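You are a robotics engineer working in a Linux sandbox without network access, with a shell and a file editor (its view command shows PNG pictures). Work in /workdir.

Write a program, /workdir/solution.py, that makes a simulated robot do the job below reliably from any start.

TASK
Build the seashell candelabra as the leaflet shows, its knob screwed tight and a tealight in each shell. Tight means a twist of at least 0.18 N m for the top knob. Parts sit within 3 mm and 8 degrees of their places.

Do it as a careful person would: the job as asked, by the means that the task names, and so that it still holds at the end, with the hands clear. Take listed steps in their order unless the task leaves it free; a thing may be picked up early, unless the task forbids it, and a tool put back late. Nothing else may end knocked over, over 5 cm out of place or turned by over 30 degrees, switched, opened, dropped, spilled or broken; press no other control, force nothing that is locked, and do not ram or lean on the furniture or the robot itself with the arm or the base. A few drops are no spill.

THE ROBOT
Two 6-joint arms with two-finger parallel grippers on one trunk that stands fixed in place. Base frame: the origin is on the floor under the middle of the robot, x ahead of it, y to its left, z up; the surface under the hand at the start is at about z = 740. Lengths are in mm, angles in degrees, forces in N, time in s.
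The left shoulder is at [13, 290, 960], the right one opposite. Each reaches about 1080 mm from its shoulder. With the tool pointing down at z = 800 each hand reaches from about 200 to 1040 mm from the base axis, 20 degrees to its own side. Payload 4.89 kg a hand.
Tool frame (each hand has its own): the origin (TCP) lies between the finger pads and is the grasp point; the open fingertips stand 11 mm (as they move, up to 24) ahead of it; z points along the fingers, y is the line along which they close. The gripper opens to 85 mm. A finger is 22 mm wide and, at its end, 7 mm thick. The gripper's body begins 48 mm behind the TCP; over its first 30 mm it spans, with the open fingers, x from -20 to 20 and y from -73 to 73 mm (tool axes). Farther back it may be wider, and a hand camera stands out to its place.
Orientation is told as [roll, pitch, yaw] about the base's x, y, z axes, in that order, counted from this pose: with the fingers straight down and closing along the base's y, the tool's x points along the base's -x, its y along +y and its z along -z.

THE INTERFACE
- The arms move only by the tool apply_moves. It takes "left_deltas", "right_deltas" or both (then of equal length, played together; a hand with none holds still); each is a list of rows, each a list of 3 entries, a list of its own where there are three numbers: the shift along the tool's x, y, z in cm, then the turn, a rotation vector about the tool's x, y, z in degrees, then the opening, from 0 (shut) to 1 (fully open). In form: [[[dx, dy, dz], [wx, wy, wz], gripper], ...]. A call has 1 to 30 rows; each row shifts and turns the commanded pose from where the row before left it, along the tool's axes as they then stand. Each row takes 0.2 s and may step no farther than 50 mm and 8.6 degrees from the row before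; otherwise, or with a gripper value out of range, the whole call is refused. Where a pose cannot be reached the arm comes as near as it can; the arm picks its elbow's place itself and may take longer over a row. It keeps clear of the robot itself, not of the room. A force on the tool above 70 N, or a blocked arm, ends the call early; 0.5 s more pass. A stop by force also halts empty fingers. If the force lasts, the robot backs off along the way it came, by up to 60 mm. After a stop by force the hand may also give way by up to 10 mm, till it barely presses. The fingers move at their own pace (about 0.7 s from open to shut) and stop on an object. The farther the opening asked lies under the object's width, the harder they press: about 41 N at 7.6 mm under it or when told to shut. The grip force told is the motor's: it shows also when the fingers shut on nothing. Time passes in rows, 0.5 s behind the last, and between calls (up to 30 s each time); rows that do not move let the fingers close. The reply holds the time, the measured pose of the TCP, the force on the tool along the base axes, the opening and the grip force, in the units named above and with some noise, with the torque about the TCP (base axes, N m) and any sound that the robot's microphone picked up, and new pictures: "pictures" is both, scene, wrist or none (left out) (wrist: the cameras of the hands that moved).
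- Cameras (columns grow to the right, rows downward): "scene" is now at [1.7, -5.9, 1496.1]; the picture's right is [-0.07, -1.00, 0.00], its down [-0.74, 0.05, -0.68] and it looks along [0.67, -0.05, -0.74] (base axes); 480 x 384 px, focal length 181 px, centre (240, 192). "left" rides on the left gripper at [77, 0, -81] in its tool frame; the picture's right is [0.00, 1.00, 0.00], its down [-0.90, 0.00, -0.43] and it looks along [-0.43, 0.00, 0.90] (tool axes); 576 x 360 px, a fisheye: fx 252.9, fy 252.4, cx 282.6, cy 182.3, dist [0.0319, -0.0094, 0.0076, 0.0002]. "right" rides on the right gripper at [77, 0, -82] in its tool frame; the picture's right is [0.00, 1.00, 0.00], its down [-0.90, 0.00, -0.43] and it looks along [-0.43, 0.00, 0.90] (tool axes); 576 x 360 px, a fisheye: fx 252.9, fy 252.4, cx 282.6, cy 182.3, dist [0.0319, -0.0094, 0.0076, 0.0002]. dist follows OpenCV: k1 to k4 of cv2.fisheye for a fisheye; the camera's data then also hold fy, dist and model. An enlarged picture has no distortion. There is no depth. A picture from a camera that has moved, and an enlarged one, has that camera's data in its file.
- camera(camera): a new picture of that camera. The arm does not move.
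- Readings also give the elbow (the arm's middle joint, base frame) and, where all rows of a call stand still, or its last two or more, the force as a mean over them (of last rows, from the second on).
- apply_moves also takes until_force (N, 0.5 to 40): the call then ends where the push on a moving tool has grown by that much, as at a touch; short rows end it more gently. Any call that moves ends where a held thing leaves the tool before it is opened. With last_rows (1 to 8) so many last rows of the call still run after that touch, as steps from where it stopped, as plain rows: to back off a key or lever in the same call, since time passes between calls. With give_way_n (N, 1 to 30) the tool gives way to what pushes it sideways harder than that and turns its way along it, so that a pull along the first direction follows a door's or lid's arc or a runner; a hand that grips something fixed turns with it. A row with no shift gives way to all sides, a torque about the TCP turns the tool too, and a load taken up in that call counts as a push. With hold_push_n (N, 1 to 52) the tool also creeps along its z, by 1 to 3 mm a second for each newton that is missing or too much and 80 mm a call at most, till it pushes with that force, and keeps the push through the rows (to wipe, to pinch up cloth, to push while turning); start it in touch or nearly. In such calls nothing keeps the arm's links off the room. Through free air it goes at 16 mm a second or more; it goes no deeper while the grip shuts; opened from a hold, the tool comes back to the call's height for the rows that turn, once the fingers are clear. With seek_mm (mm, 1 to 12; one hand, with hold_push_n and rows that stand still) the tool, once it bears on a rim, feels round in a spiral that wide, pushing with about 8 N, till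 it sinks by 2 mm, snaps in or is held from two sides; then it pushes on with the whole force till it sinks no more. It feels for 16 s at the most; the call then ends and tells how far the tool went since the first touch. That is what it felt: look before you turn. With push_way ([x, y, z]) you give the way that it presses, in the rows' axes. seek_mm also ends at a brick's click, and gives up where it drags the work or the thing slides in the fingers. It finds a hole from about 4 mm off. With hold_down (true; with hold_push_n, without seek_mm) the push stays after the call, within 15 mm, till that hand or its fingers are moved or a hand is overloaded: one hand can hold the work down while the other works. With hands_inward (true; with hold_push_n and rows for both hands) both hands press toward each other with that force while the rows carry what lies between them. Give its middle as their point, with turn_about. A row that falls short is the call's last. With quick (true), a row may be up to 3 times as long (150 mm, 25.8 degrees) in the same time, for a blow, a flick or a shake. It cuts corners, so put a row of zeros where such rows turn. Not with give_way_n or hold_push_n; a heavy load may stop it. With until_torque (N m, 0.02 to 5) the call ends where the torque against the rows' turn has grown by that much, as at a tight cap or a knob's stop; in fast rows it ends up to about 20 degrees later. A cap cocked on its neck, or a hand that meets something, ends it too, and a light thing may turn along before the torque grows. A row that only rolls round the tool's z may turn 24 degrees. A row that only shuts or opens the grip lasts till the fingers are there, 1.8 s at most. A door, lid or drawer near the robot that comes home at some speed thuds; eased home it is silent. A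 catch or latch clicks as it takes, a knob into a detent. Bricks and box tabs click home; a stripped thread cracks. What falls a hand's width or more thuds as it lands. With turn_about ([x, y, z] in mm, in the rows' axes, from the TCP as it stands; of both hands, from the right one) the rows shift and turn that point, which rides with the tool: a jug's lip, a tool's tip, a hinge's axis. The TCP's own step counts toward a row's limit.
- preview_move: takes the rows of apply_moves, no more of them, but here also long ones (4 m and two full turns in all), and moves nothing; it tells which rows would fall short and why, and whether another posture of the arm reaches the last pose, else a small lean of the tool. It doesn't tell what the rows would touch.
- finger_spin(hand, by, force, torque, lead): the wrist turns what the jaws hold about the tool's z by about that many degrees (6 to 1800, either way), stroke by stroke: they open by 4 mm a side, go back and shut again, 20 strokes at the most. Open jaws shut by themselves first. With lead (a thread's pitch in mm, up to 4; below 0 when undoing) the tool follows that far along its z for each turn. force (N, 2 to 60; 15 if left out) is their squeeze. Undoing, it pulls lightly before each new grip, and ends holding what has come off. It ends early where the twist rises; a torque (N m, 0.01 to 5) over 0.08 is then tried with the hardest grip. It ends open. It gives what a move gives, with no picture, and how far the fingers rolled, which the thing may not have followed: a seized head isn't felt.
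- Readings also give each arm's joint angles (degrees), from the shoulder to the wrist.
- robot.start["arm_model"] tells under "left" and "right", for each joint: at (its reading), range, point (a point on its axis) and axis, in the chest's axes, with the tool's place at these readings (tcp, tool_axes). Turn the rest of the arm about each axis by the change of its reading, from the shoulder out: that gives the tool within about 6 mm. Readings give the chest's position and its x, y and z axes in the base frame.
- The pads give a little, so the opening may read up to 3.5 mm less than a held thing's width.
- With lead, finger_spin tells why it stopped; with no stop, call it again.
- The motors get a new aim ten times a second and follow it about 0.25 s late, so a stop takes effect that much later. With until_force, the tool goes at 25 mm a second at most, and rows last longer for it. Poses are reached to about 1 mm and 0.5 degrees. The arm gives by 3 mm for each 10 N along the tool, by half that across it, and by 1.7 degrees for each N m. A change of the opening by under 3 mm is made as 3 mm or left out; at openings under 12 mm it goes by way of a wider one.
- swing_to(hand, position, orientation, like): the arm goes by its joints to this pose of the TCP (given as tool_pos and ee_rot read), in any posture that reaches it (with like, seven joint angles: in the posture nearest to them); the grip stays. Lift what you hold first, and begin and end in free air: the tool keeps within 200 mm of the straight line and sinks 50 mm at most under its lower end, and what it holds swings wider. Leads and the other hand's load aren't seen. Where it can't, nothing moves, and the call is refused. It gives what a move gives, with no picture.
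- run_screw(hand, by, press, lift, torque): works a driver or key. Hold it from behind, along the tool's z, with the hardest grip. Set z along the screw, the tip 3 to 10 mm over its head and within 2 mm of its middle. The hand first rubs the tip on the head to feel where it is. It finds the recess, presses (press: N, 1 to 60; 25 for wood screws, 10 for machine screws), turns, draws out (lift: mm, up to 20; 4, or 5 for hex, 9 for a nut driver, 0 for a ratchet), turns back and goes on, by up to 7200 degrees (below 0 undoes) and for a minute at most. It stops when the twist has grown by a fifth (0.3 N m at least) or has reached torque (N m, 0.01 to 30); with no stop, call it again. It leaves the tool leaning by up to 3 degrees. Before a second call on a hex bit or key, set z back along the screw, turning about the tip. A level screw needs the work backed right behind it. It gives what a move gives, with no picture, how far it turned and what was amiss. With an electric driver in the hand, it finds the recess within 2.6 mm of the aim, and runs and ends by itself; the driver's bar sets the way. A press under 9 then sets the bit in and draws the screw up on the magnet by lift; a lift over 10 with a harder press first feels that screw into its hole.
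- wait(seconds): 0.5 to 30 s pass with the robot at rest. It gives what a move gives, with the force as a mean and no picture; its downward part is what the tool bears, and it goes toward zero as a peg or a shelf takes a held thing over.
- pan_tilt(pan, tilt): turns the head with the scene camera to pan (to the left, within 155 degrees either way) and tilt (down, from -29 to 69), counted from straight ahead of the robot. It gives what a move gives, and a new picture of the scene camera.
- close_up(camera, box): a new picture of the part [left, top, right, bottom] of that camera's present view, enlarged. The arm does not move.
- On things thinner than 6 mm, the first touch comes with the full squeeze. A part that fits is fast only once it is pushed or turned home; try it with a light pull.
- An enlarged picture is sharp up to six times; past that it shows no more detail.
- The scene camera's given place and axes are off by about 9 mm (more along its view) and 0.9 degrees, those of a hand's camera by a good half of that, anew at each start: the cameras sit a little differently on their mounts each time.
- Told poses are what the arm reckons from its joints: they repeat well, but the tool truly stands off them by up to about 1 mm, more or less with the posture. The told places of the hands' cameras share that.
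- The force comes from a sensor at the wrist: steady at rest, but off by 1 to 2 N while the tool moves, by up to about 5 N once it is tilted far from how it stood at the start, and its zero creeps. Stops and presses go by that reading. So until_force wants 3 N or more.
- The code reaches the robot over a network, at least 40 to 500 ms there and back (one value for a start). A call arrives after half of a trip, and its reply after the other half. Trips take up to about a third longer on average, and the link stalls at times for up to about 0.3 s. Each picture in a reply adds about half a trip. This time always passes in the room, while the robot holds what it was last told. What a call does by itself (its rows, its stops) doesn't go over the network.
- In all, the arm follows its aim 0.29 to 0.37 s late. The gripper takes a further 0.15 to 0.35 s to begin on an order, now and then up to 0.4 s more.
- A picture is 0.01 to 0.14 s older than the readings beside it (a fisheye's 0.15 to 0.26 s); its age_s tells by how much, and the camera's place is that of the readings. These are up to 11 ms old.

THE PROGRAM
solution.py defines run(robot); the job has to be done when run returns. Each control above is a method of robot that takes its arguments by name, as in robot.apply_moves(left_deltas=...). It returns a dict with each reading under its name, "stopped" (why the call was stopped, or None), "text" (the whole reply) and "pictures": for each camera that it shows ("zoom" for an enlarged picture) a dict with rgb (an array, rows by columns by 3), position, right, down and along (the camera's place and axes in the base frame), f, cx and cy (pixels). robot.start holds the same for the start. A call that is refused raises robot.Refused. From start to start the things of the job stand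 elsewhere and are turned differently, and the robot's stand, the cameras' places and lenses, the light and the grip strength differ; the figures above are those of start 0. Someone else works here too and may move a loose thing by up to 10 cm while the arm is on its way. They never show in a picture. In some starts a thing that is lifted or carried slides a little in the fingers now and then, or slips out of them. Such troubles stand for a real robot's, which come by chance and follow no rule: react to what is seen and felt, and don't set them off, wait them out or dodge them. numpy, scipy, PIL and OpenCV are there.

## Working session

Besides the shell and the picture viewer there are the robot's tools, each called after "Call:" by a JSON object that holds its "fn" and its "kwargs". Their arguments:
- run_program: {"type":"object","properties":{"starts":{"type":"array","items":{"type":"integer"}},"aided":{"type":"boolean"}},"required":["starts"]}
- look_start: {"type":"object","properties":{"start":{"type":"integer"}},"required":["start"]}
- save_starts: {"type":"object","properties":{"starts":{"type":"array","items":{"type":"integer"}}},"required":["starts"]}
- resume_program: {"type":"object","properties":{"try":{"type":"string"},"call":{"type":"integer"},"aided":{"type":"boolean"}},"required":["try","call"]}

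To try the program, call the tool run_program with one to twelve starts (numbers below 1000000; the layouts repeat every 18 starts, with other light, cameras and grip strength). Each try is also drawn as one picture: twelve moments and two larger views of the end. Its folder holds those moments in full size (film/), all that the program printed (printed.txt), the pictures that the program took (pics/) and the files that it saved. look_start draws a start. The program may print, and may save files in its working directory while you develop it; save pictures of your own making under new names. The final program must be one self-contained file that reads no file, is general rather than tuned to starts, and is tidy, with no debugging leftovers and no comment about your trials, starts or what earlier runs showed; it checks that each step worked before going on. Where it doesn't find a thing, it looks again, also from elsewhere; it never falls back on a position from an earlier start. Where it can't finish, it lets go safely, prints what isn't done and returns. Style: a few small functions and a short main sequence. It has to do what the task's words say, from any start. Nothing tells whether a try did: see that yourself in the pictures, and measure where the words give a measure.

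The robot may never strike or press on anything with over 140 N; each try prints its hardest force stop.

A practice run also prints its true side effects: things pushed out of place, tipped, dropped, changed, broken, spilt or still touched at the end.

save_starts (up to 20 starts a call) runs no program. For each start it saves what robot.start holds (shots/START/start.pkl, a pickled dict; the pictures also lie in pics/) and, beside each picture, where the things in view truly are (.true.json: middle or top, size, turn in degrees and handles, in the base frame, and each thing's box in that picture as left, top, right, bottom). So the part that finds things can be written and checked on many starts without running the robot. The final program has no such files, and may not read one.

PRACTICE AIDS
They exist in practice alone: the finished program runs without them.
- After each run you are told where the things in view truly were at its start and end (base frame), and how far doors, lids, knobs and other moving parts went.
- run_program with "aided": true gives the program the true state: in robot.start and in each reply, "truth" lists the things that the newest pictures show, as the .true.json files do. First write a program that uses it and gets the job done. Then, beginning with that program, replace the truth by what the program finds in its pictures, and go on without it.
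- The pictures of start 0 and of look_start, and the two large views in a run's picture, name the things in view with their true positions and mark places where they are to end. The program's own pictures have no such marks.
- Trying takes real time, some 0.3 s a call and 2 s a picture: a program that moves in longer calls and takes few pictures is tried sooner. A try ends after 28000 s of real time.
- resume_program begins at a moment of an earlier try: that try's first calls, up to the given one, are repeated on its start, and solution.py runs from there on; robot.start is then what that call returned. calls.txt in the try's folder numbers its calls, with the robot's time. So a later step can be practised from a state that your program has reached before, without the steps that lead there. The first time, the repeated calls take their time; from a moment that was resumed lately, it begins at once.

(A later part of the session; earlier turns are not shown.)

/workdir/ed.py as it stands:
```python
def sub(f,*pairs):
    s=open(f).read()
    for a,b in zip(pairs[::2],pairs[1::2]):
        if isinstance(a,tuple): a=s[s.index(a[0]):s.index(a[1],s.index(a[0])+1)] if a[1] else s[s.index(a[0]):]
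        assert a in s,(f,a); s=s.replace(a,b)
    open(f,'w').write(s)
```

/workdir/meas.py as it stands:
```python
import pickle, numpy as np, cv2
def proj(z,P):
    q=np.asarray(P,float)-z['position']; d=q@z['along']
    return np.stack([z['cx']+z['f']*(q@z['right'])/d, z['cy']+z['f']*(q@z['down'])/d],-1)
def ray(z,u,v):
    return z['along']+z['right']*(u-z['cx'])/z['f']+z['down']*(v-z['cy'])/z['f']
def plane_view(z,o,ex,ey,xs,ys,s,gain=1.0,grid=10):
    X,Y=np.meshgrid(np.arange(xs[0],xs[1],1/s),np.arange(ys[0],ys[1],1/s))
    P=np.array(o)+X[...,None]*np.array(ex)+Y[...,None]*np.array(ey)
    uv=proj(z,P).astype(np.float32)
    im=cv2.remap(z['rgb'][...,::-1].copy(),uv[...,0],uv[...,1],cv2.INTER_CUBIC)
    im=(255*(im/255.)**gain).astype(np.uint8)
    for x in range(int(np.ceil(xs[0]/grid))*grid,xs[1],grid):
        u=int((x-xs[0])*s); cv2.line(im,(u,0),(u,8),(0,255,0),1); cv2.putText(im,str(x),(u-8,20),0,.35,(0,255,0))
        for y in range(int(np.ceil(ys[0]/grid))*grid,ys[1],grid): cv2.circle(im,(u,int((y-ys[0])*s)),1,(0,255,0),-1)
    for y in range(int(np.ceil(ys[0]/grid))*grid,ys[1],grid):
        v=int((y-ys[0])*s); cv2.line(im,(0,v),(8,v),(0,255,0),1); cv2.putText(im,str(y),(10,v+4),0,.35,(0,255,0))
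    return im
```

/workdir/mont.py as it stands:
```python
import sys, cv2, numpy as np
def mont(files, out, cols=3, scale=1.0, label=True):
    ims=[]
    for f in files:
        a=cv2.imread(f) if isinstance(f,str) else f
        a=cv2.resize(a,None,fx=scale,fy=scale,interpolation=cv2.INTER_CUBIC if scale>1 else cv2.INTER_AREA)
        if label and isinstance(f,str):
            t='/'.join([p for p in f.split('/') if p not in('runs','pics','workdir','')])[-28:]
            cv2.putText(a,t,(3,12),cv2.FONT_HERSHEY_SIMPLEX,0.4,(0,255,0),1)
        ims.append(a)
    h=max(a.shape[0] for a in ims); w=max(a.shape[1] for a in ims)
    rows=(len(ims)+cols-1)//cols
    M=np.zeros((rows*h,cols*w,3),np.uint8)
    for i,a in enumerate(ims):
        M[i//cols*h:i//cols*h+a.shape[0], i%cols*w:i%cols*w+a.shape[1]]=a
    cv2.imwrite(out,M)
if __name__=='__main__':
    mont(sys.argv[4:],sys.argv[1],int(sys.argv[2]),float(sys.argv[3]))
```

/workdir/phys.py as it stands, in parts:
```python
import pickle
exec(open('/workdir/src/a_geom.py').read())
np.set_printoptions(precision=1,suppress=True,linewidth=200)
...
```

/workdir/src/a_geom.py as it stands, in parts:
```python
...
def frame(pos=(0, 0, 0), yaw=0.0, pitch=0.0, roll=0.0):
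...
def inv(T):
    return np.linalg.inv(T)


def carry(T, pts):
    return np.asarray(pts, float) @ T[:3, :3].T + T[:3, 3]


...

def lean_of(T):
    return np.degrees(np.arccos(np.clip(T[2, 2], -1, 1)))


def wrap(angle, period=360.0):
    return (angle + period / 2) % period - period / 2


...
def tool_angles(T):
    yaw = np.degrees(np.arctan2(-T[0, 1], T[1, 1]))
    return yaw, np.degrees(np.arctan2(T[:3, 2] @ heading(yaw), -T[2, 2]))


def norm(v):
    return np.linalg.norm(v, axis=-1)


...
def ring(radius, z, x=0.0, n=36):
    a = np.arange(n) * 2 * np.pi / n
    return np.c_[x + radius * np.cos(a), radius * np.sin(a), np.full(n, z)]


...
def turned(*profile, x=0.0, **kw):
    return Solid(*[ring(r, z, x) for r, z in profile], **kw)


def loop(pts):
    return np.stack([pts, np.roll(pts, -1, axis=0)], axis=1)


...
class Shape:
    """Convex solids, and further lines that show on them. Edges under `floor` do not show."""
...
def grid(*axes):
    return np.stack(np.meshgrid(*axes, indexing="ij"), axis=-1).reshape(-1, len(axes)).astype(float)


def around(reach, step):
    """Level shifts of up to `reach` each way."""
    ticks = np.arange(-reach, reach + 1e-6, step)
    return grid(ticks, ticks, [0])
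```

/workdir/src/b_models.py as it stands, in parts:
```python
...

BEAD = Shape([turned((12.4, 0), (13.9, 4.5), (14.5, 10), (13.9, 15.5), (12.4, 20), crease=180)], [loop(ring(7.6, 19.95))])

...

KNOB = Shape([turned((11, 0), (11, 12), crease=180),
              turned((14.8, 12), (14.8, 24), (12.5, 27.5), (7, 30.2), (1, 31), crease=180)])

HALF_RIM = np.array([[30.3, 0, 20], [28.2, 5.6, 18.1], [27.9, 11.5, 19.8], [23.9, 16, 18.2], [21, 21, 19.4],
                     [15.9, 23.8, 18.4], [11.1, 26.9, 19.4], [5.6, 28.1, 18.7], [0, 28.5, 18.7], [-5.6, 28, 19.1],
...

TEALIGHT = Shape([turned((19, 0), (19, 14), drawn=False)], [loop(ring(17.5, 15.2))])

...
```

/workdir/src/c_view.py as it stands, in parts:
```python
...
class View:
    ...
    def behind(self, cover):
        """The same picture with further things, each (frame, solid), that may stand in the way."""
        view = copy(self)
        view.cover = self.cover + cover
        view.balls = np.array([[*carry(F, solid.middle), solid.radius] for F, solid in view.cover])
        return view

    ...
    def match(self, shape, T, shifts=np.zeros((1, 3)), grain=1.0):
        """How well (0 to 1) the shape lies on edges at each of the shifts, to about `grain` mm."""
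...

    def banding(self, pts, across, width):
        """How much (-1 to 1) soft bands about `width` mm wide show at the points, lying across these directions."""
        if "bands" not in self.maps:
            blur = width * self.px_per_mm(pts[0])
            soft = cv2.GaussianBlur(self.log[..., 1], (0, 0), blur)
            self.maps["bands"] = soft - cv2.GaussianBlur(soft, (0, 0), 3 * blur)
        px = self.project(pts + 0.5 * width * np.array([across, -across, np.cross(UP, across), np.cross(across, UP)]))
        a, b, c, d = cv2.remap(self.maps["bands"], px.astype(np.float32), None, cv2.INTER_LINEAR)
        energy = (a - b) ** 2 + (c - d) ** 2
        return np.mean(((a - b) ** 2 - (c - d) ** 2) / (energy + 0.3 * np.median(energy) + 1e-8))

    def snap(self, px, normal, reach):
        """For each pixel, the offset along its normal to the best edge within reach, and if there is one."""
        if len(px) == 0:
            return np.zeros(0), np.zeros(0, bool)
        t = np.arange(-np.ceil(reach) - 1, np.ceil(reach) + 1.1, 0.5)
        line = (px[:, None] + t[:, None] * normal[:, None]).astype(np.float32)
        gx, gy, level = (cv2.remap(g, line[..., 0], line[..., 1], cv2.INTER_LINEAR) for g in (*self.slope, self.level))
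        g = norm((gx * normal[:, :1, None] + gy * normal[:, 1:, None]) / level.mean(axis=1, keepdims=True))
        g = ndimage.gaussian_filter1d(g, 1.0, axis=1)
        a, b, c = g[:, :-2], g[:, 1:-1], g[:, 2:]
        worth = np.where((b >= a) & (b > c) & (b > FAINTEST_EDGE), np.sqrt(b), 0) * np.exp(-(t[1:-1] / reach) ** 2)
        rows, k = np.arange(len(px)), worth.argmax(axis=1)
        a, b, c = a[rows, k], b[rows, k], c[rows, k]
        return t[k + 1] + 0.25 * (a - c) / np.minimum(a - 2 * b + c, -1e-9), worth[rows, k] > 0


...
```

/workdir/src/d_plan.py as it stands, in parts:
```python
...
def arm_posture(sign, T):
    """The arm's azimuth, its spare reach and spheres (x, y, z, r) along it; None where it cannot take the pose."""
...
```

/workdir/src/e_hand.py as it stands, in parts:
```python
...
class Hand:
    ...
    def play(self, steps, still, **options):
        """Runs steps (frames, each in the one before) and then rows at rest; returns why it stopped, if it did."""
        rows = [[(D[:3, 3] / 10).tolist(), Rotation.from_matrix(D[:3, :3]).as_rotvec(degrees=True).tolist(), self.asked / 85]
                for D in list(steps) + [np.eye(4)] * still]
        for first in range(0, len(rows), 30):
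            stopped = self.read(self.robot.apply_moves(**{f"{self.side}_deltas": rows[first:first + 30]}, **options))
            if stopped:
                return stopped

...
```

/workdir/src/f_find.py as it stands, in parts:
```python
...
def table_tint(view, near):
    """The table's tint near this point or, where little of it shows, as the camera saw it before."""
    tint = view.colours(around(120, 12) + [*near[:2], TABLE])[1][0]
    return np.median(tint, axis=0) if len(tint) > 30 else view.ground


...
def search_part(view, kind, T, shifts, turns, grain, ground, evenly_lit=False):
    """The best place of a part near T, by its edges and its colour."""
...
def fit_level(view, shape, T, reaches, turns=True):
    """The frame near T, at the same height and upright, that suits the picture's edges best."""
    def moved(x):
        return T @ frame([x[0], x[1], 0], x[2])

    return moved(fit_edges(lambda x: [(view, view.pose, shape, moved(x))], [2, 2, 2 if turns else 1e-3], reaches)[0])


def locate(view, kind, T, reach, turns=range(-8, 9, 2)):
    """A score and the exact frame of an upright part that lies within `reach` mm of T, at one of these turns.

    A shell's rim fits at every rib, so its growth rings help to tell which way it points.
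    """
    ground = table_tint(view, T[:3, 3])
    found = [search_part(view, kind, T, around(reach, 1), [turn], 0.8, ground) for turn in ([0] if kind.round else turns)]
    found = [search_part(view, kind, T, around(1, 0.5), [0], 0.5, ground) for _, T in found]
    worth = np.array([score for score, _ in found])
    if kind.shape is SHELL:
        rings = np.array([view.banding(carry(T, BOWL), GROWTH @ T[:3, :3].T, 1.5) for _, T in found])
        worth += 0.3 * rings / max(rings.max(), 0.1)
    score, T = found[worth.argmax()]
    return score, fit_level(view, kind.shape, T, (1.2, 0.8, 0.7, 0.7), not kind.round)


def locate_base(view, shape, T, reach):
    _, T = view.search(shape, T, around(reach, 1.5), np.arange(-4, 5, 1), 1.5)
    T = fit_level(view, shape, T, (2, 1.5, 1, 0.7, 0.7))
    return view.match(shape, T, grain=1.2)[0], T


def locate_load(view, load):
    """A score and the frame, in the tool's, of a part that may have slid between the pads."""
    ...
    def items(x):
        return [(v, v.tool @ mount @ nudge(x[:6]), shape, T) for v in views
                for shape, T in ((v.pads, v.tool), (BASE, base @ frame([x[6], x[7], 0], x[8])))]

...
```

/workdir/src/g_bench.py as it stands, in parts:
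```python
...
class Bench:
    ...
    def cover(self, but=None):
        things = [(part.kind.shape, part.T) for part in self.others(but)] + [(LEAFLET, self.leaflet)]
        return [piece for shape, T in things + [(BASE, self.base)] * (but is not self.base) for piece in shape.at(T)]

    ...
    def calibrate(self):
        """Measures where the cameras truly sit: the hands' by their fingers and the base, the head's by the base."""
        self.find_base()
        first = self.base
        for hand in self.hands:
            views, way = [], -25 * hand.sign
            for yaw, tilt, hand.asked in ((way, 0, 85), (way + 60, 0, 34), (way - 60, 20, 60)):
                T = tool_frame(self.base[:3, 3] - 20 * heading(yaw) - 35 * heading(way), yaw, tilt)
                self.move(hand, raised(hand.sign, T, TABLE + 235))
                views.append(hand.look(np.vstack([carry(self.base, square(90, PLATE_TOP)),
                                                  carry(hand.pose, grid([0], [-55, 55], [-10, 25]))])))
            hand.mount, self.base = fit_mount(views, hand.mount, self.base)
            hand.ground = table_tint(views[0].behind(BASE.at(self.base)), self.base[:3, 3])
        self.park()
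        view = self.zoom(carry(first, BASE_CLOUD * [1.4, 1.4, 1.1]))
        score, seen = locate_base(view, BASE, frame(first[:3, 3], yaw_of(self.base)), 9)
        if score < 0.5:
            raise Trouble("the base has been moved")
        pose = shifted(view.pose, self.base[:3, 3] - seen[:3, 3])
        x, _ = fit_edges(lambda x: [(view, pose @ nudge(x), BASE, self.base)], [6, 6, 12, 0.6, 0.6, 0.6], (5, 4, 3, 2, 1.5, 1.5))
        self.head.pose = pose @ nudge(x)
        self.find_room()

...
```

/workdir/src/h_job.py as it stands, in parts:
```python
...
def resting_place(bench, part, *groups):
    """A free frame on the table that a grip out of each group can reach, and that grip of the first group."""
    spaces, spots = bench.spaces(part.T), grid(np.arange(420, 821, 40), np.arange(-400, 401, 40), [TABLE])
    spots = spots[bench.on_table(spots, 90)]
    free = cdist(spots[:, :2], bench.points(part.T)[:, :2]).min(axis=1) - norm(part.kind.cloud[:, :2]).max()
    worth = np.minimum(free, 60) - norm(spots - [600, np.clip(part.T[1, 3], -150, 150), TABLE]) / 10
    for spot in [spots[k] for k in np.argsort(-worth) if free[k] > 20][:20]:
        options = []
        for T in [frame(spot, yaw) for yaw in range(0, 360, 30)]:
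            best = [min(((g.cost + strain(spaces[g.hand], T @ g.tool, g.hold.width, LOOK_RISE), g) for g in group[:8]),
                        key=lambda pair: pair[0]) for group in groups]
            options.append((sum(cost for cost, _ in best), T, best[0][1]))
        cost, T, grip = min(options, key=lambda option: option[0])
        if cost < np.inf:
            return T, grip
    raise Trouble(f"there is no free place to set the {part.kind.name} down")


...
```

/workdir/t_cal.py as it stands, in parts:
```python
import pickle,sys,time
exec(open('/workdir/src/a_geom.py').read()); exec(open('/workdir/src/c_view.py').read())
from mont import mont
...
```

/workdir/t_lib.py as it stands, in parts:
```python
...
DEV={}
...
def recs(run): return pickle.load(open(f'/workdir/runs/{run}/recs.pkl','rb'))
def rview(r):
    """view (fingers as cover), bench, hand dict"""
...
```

View /workdir/tmp/b.png

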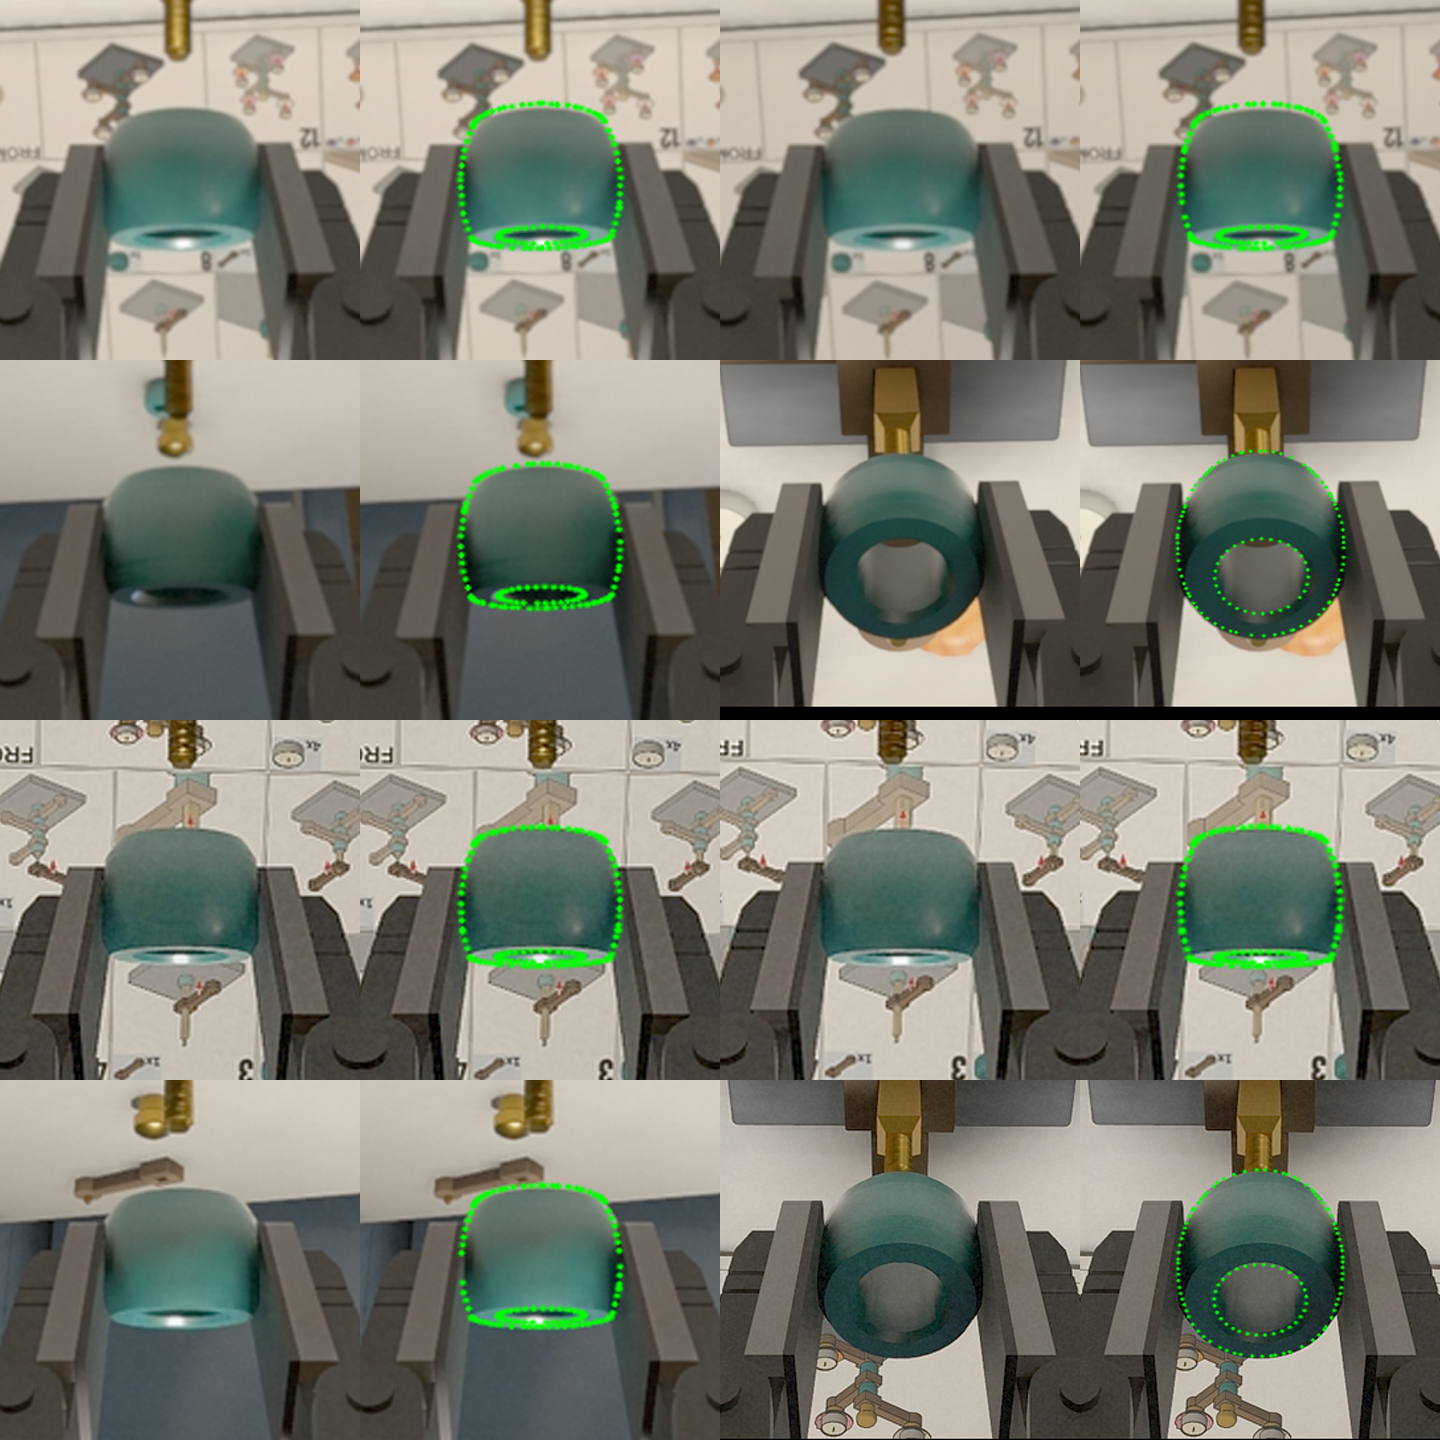

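View /workdir/tmp/a.png

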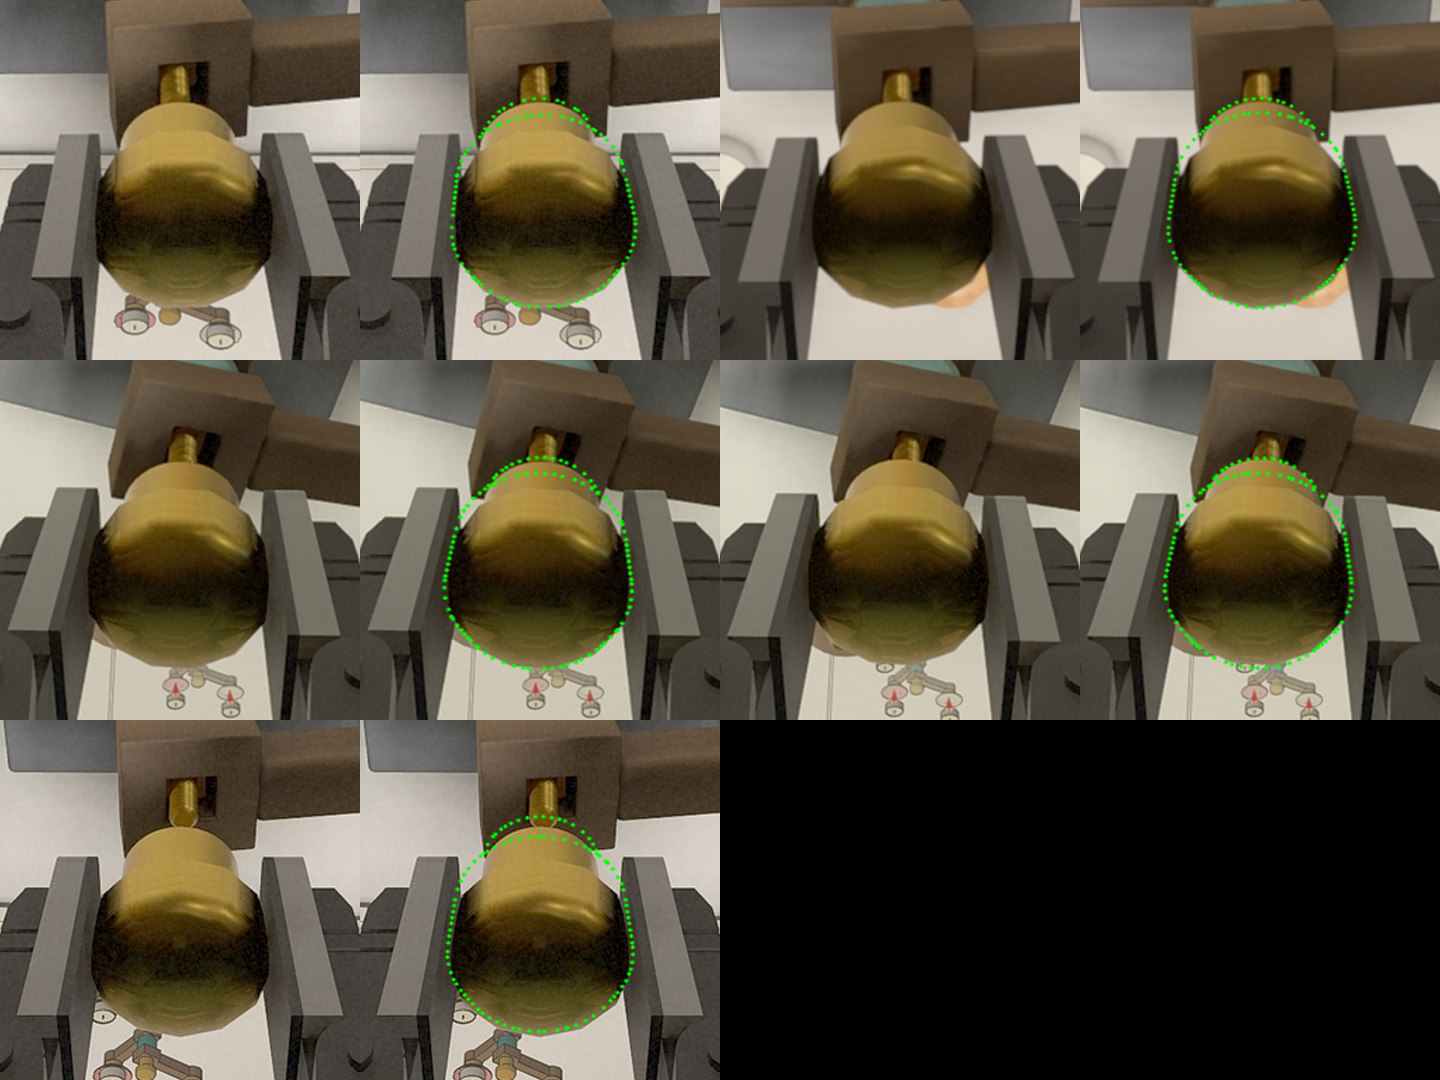

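```bash
cd /workdir && cat > tmp/m1.py <<'E'
import sys; sys.path.insert(0,'/workdir')
from t_lib import *
def views(want):
    out=[]
    for run in ['016_start0']+[f'017_start{k}' for k in (1,2,3,4)]:
        for r in recs(run):
            if r['tag'] in('load','locate'):
                v,b,h=rview(r)
                if r['tag']=='load' and want in h['load'].kind.name:
                    out.append((v.behind(b.cover()),v.tool@h['load'].T,grid(np.arange(-3,3.1,.4),[-.4,0,.4],np.arange(-1.2,1.3,.4))@v.tool[:3,:3].T))
                if r['tag']=='locate' and want in r['kind'] and r['reach']==12:
                    out.append((v.behind(b.cover(r['T'])),r['result'][1],around(1.6,.4)))
    return out
MOD=dict(
 bead=(lambda p:Shape([turned((p[0],0),(p[1],4.5),(p[2],10),(p[3],15.5),(p[4],20),crease=180)],[loop(ring(p[5],19.95))]),[12.4,13.9,14.5,13.9,12.4,7.6]),
 knob=(lambda p:Shape([turned((p[0],0),(p[0],12),crease=180),turned((p[1],12),(p[2],p[3]),(p[2],p[4]),(p[5],27.5),(p[6],30.2),(1,31),crease=180)]),[11,12,14.6,15,24,12.5,7]),
 tealight=(lambda p:Shape([turned((p[0],0),(p[1],p[2]))]),[18.8,18.9,16]))
want=sys.argv[1]; V=views(want)[::int(sys.argv[2])]; f,p=MOD[want]; p=np.array(p,float)
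def score(p): s=f(p); return np.mean([v.match(s,T,sh,0.4).max() for v,T,sh in V])
best=score(p); print(len(V),best)
for step in (.8,.4,.2):
    for it in range(2):
        for i in range(len(p)):
            for d in (step,-step):
                q=p.copy(); q[i]+=d; s=score(q)
                if s>best+5e-4: best,p=s,q; break
    print(step,p,best,flush=True)
E
(python3 tmp/m1.py bead 2 > tmp/m_b.txt &  python3 tmp/m1.py knob 1 > tmp/m_k.txt; wait; python3 tmp/m1.py tealight 2 > tmp/m_t.txt); tail -n 4 tmp/m_?.txt
```

```text
==> tmp/m_b.txt <==
20 0.78236324
0.8 [13.2 13.9 13.7 13.9 13.2  7.6] 0.82404596
0.4 [13.2 13.9 13.7 13.9 13.2  7.6] 0.82404596
0.2 [13.2 13.9 13.7 13.9 13.   7.4] 0.8270469

==> tmp/m_k.txt <==
12 0.767862
0.8 [11.  11.2 14.6 15.8 24.  11.7  7. ] 0.7854307
0.4 [10.6 11.6 14.6 15.8 24.  11.7  7. ] 0.78902364
0.2 [10.6 11.6 14.6 15.8 24.  11.7  7. ] 0.78902364

==> tmp/m_t.txt <==
12 0.69939655
0.8 [19.6 17.3 14.4] 0.8056827
0.4 [19.2 17.3 14.4] 0.8119779
0.2 [19.2 17.3 14.4] 0.8119779
```

```bash
cd /workdir && cat > tmp/e1.py <<'E'
import sys; sys.path.insert(0,'/workdir')
from ed import sub
sub('src/b_models.py',
'BEAD = Shape([turned((12.4, 0), (13.9, 4.5), (14.5, 10), (13.9, 15.5), (12.4, 20), crease=180)], [loop(ring(7.6, 19.95))])',
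'BEAD = Shape([turned((12.7, 0), (13.9, 4.5), (14.3, 10), (13.9, 15.5), (12.7, 20))], [loop(ring(7.5, 19.95))])',
('KNOB = Shape','HALF_RIM'),
'''KNOB = Shape([turned((10.8, 0), (10.8, 12), crease=180),
              turned((11.6, 12), (14.6, 15.8), (14.6, 24), (11.7, 27.5), (7, 30.2), (1, 31), crease=180)])

''',
('BOWL = ','TEALIGHT = '),'\n',
'TEALIGHT = Shape([turned((19, 0), (19, 14), drawn=False)], [loop(ring(17.5, 15.2))])',
'TEALIGHT = Shape([turned((19, 0), (19, 14), drawn=False)], [loop(ring(*edge)) for edge in ((19.1, 0), (18.9, 16), (17.4, 14.5))])')
sub('src/c_view.py',('    def banding','    def snap'),'')
sub('src/f_find.py',('def locate(view','def locate_base'),'''def locate(view, kind, T, reach, turns=range(-8, 9, 2)):
    """A score and the exact frame of an upright part that lies within `reach` mm of T, at one of these turns."""
    ground = table_tint(view, T[:3, 3])
    found = [search_part(view, kind, T, around(reach, 1), [turn], 0.8, ground) for turn in ([0] if kind.round else turns)]
    score, T = max((search_part(view, kind, T, around(1, 0.5), [0], 0.5, ground) for _, T in found), key=first)
    return score, fit_level(view, kind.shape, T, (1.2, 0.8, 0.7, 0.7), not kind.round)


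''')
sub('src/a_geom.py',('def lean_of','def wrap'),'','def norm(v):','def first(items):\n    return items[0]\n\n\ndef norm(v):')
E
python3 tmp/e1.py; sed -i 's/first = self.base/rough = self.base/; s/carry(first, BASE_CLOUD/carry(rough, BASE_CLOUD/; s/frame(first\[:3, 3\]/frame(rough[:3, 3]/' src/g_bench.py; sed -i 's/for first in range(0, len(rows), 30)/for k in range(0, len(rows), 30)/; s/rows\[first:first + 30\]/rows[k:k + 30]/' src/e_hand.py; sed -i 's/key=lambda pair: pair\[0\]/key=first/; s/key=lambda option: option\[0\]/key=first/' src/*.py
cat > tmp/l3.py <<'E'
import sys; sys.path.insert(0,'/workdir')
from t_lib import *
np.set_printoptions(precision=1,suppress=True,linewidth=200)
def terr(r,name,T):
    ts=[t for t in r['truth'] if name.split()[-1] in t['name']]
    if not ts: return np.full(3,np.nan),0
    c=carry(T,[2.8 if 'shell' in name else 0,0,0]); t=min(ts,key=lambda t:norm(np.array([*t['centre'][:2],t['foot_top_z'][0]])-c))
    e=c-[*t['centre'][:2],t['foot_top_z'][0]]
    return (e if norm(e)<30 else e*np.nan),t['tilt']
def loads(want,runs):
    for run in runs:
        for i,r in enumerate(recs(run)):
            if r['tag']=='load':
                v,b,h=rview(r)
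                if any(w in h['load'].kind.name for w in want): yield f'{run[1:3]}.{run[9:]}:{i}',r,v.behind(b.cover()),h['load']
if __name__=='__main__':
  for want in sys.argv[1].split(','):
    for n,r,v,L in loads([want],sys.argv[2:] or [f'017_start{k}' for k in (1,2,3,4)]):
        locate_load(v,L); a,b,T=DEV['load']; D=T@inv(L.T); R=v.tool[:3,:3]; yaw,tilt=tool_angles(v.tool); H=frame(yaw=yaw)[:3,:3]
        print(n,L.kind.name[:4],round(tilt),f'{a:.2f}>{b:.2f}','d',H.T@R@(T[:3,3]-L.T[:3,3]),f'pitch {np.degrees(np.arctan2(D[0,2],D[0,0])):.1f}','err0',H.T@terr(r,L.kind.name,v.tool@L.T)[0],'err1',H.T@terr(r,L.kind.name,v.tool@T)[0],terr(r,L.kind.name,v.tool@T)[1])
E
python3 tmp/l3.py bead,knob,tealight
```

```text
17.1:3 bead 40 0.61>0.59 d [0.9 0.  0.3] pitch -0.0 err0 [-1.5 -0.1  0. ] err1 [-0.6 -0.1  0.4] 1
17.1:11 bead 40 0.60>0.62 d [ 0.8  0.  -0.1] pitch 3.0 err0 [-1.5 -0.1 -0.2] err1 [-0.7 -0.1 -0.4] 1
17.1:19 bead 40 0.58>0.60 d [ 0.3 -0.   0.6] pitch 0.0 err0 [-0.6  0.6  0.4] err1 [-0.3  0.6  1. ] 0
17.1:27 bead 0 0.63>0.61 d [ 1.1 -0.  -0.6] pitch 0.1 err0 [-0.7  0.3  0.3] err1 [ 0.3  0.3 -0.3] 0
17.2:3 bead 40 0.55>0.53 d [1.2 0.  0.1] pitch 0.0 err0 [-1.5 -0.1  0.4] err1 [-0.2 -0.1  0.5] 0
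17.2:11 bead 40 0.56>0.59 d [ 3.1 -0.  -0.2] pitch 0.1 err0 [-1.1 -0.3  0.6] err1 [ 2.  -0.3  0.4] 0
17.2:19 bead 40 0.59>0.60 d [ 1.8 -0.  -0.2] pitch 0.0 err0 [-0.7 -0.1 -0.2] err1 [ 1.1 -0.1 -0.3] 0
17.2:27 bead 0 0.63>0.63 d [ 0.1 -0.   0.3] pitch -0.0 err0 [-0.5  0.5  0.3] err1 [-0.4  0.5  0.6] 1
17.3:4 bead 40 0.59>0.63 d [ 0.4 -0.   0.4] pitch -0.0 err0 [-0.6  0.2 -0.2] err1 [-0.2  0.2  0.2] 0
17.3:14 bead 40 0.60>0.64 d [-1.4  0.   1.2] pitch 6.0 err0 [-0.8  0.1 -0.1] err1 [-2.2  0.1  1.1] 1
17.3:22 bead 40 0.53>0.58 d [ 1.5 -0.   0.2] pitch -0.1 err0 [-1.2 -0.2 -0.2] err1 [ 0.3 -0.2  0. ] 0
17.3:32 bead 40 0.60>0.64 d [ 2.  -0.   0.2] pitch 0.0 err0 [-1.1 -0.2  0.3] err1 [ 0.9 -0.2  0.5] 0
17.4:3 bead 40 0.64>0.76 d [-0.2 -0.  -0.9] pitch 6.0 err0 [-0.9  0.3  0.6] err1 [-1.1  0.3 -0.3] 0
17.4:11 bead 40 0.65>0.77 d [ 2.5 -0.  -1.7] pitch 6.0 err0 [-0.5  0.3 -0.2] err1 [ 1.9  0.3 -1.9] 0
17.4:19 bead 40 0.53>0.60 d [-3.2  0.   2. ] pitch 6.1 err0 [-1.6  1.6  0.4] err1 [-4.8  1.6  2.4] 0
17.4:27 bead 0 0.61>0.63 d [ 0.9 -0.  -0.6] pitch 0.1 err0 [0.5 0.3 0.3] err1 [ 1.4  0.3 -0.3] 0
17.1:35 knob 0 0.67>0.65 d [1.5 0.  0.2] pitch -3.0 err0 [nan nan nan] err1 [nan nan nan] 0
17.2:35 knob 0 0.72>0.71 d [0.  0.  0.7] pitch -0.0 err0 [nan nan nan] err1 [nan nan nan] 0
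17.3:40 knob 0 0.69>0.68 d [ 0.6 -0.  -0.6] pitch 3.0 err0 [nan nan nan] err1 [nan nan nan] 0
17.3:44 knob 0 0.68>0.68 d [-0.1 -0.   0.2] pitch -0.0 err0 [nan nan nan] err1 [nan nan nan] 0
17.4:35 knob 0 0.58>0.68 d [ 1.9  0.  -0. ] pitch -0.0 err0 [nan nan nan] err1 [nan nan nan] 0
17.1:59 teal 0 0.69>0.70 d [ 0.8 -0.  -0.3] pitch -0.1 err0 [0.4 0.7 0.4] err1 [1.2 0.7 0.1] 1
17.1:63 teal 20 0.55>0.60 d [ 2.  -0.   0.1] pitch -2.9 err0 [-0.   0.4 -0.3] err1 [ 2.   0.4 -0.2] 0
17.1:67 teal 20 0.54>0.57 d [ 1.9  0.  -0. ] pitch -2.8 err0 [-0.3  1.   0.2] err1 [1.7 1.  0.2] 0
17.1:71 teal 40 0.43>0.50 d [1.3 0.  0.1] pitch -0.1 err0 [nan nan nan] err1 [nan nan nan] 0
17.2:55 teal 0 0.64>0.65 d [ 1.1  0.  -0.6] pitch -0.1 err0 [nan nan nan] err1 [nan nan nan] 0
17.2:59 teal 0 0.61>0.66 d [-0.7 -0.  -1. ] pitch -2.8 err0 [1.8 0.7 0.2] err1 [ 1.2  0.7 -0.8] 0
17.2:63 teal 0 0.64>0.62 d [ 0.5 -0.  -0.1] pitch -0.2 err0 [-0.1 -0.1 -0.3] err1 [ 0.4 -0.1 -0.4] 1
17.2:67 teal 0 0.60>0.62 d [ 1.4 -0.  -0.4] pitch -2.8 err0 [0.6 0.2 0.1] err1 [ 2.1  0.2 -0.3] 0
17.4:56 teal 0 0.66>0.64 d [ 0.8 -0.  -0.1] pitch -0.1 err0 [-1.   0.2 -0.1] err1 [-0.2  0.2 -0.2] 0
17.4:60 teal 0 0.62>0.60 d [ 1.2 -0.  -0.8] pitch -0.2 err0 [0.8 0.1 0.3] err1 [ 2.   0.1 -0.5] 0
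17.4:64 teal 0 0.61>0.63 d [ 1.1 -0.  -0.4] pitch -2.9 err0 [-1.   0.3  0.1] err1 [ 0.1  0.3 -0.3] 0
17.4:68 teal 30 0.49>0.58 d [ 2.7  0.  -0.6] pitch -0.2 err0 [nan nan nan] err1 [nan nan nan] 0
```

```bash
cd /workdir && grep -n -B6 -A6 "no free way" runs/017_start1/printed.txt | cut -c1-180; cat > tmp/r1.py <<'E'
import sys; sys.path.insert(0,'/workdir')
from t_lib import *
R=recs('017_start1')
for i in (37,38,39):
    r=R[i]; print(i,r['tag'],r.get('kind'))
    for h,s in zip(r['hands'],(1,-1)): print(h['pose'][:3,3],tool_angles(h['pose']),arm_posture(s,h['pose']) and arm_posture(s,h['pose'])[:2],h['opening'])
E
python3 tmp/r1.py; grep -n "finger_spin" -A8 runs/017_start1/calls.txt | tail -14 | cut -c1-200
```

```text
68-[ 492| 877]    ! finger_spin None 1080.0
69-[ 555|1027]    ! finger_spin None 900.0
70-[ 590|1102]    ! finger_spin the twist at the wrist rose to the torque asked for 203.0
71-spin the twist at the wrist rose to the torque asked for 162.900473178791
72-[ 594|1105]   locate knob 0.70 d [-0.1  0.3  0. ] 0.0 
73-[ 594|1106] step 9 purple shell at [ 460.2 -230.6] left (0, 180) tilt 0 cost 1.0 
74:purple shell: there is no free way for the arm; trying again
75-[ 598|1114]   base 0.68 d [-0.3 -0.8] 0.5 | err [-0.3  0.6  0. ] yaw 0 tilt 0
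76-[ 598|1125] survey: missing []
77-[ 598|1126] step 9 purple shell at [ 460.2 -230.6] left (0, 180) tilt 0 cost 1.0 
78-[ 618|1140]   locate purple shell 0.79 d [-0.9  0.4  0. ] -47.7 | err [-0.1  0.1  0. ] yaw 0 tilt 0
79-[ 618|1141] step 9 purple shell at [ 459.3 -230.2] left (0, 180) tilt 0 cost 0.7 
80-[ 630|1153]   locate purple shell 0.79 d [0.1 0.1 0. ] 0.4 | err [0.1 0.1 0. ] yaw 1 tilt 0
37 locate knob
[677.2 -25.8 959.2] (np.float64(-36.700349065495956), np.float64(-0.20000060922740925)) (np.float64(-25.74746493460094), np.float64(119.27418632186777)) 44.5
[ 400.1 -299.6 1230.8] (np.float64(0.00017453301380864814), np.float64(-0.1000003046169488)) (np.float64(-2.233254476472242), np.float64(248.5343360189596)) 60.4
38 base None
[ 400.4  300.  1230.2] (np.float64(0.1), np.float64(7.016717808806459e-15)) (np.float64(2.30235003852746), np.float64(249.3492649297342)) 73.3
[ 400.1 -299.6 1230.8] (np.float64(0.00017453301380864814), np.float64(-0.1000003046169488)) (np.float64(-2.233254476472242), np.float64(248.5343360189596)) 60.4
39 locate purple shell
[ 460.  -231.4  842.9] (np.float64(150.10052360329473), np.float64(0.10000274159714986)) (np.float64(-48.249750650938275), np.float64(148.81528629788545)) 73.3
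[ 400.1 -299.6 1230.8] (np.float64(0.00017453301380864814), np.float64(-0.1000003046169488)) (np.float64(-2.233254476472242), np.float64(248.5343360189596)) 60.4
179:179 491.8 s finger_spin
180:180 555.4 s finger_spin
181:181 590.4 s finger_spin
182-182 591.7 s apply_moves
183-183 593.5 s apply_moves
184-184 593.7 s close_up
185-185 597.9 s apply_moves
186-186 598.1 s camera
187-187 600.7 s close_up
188-188 601.2 s close_up
189-189 601.5 s close_up
```

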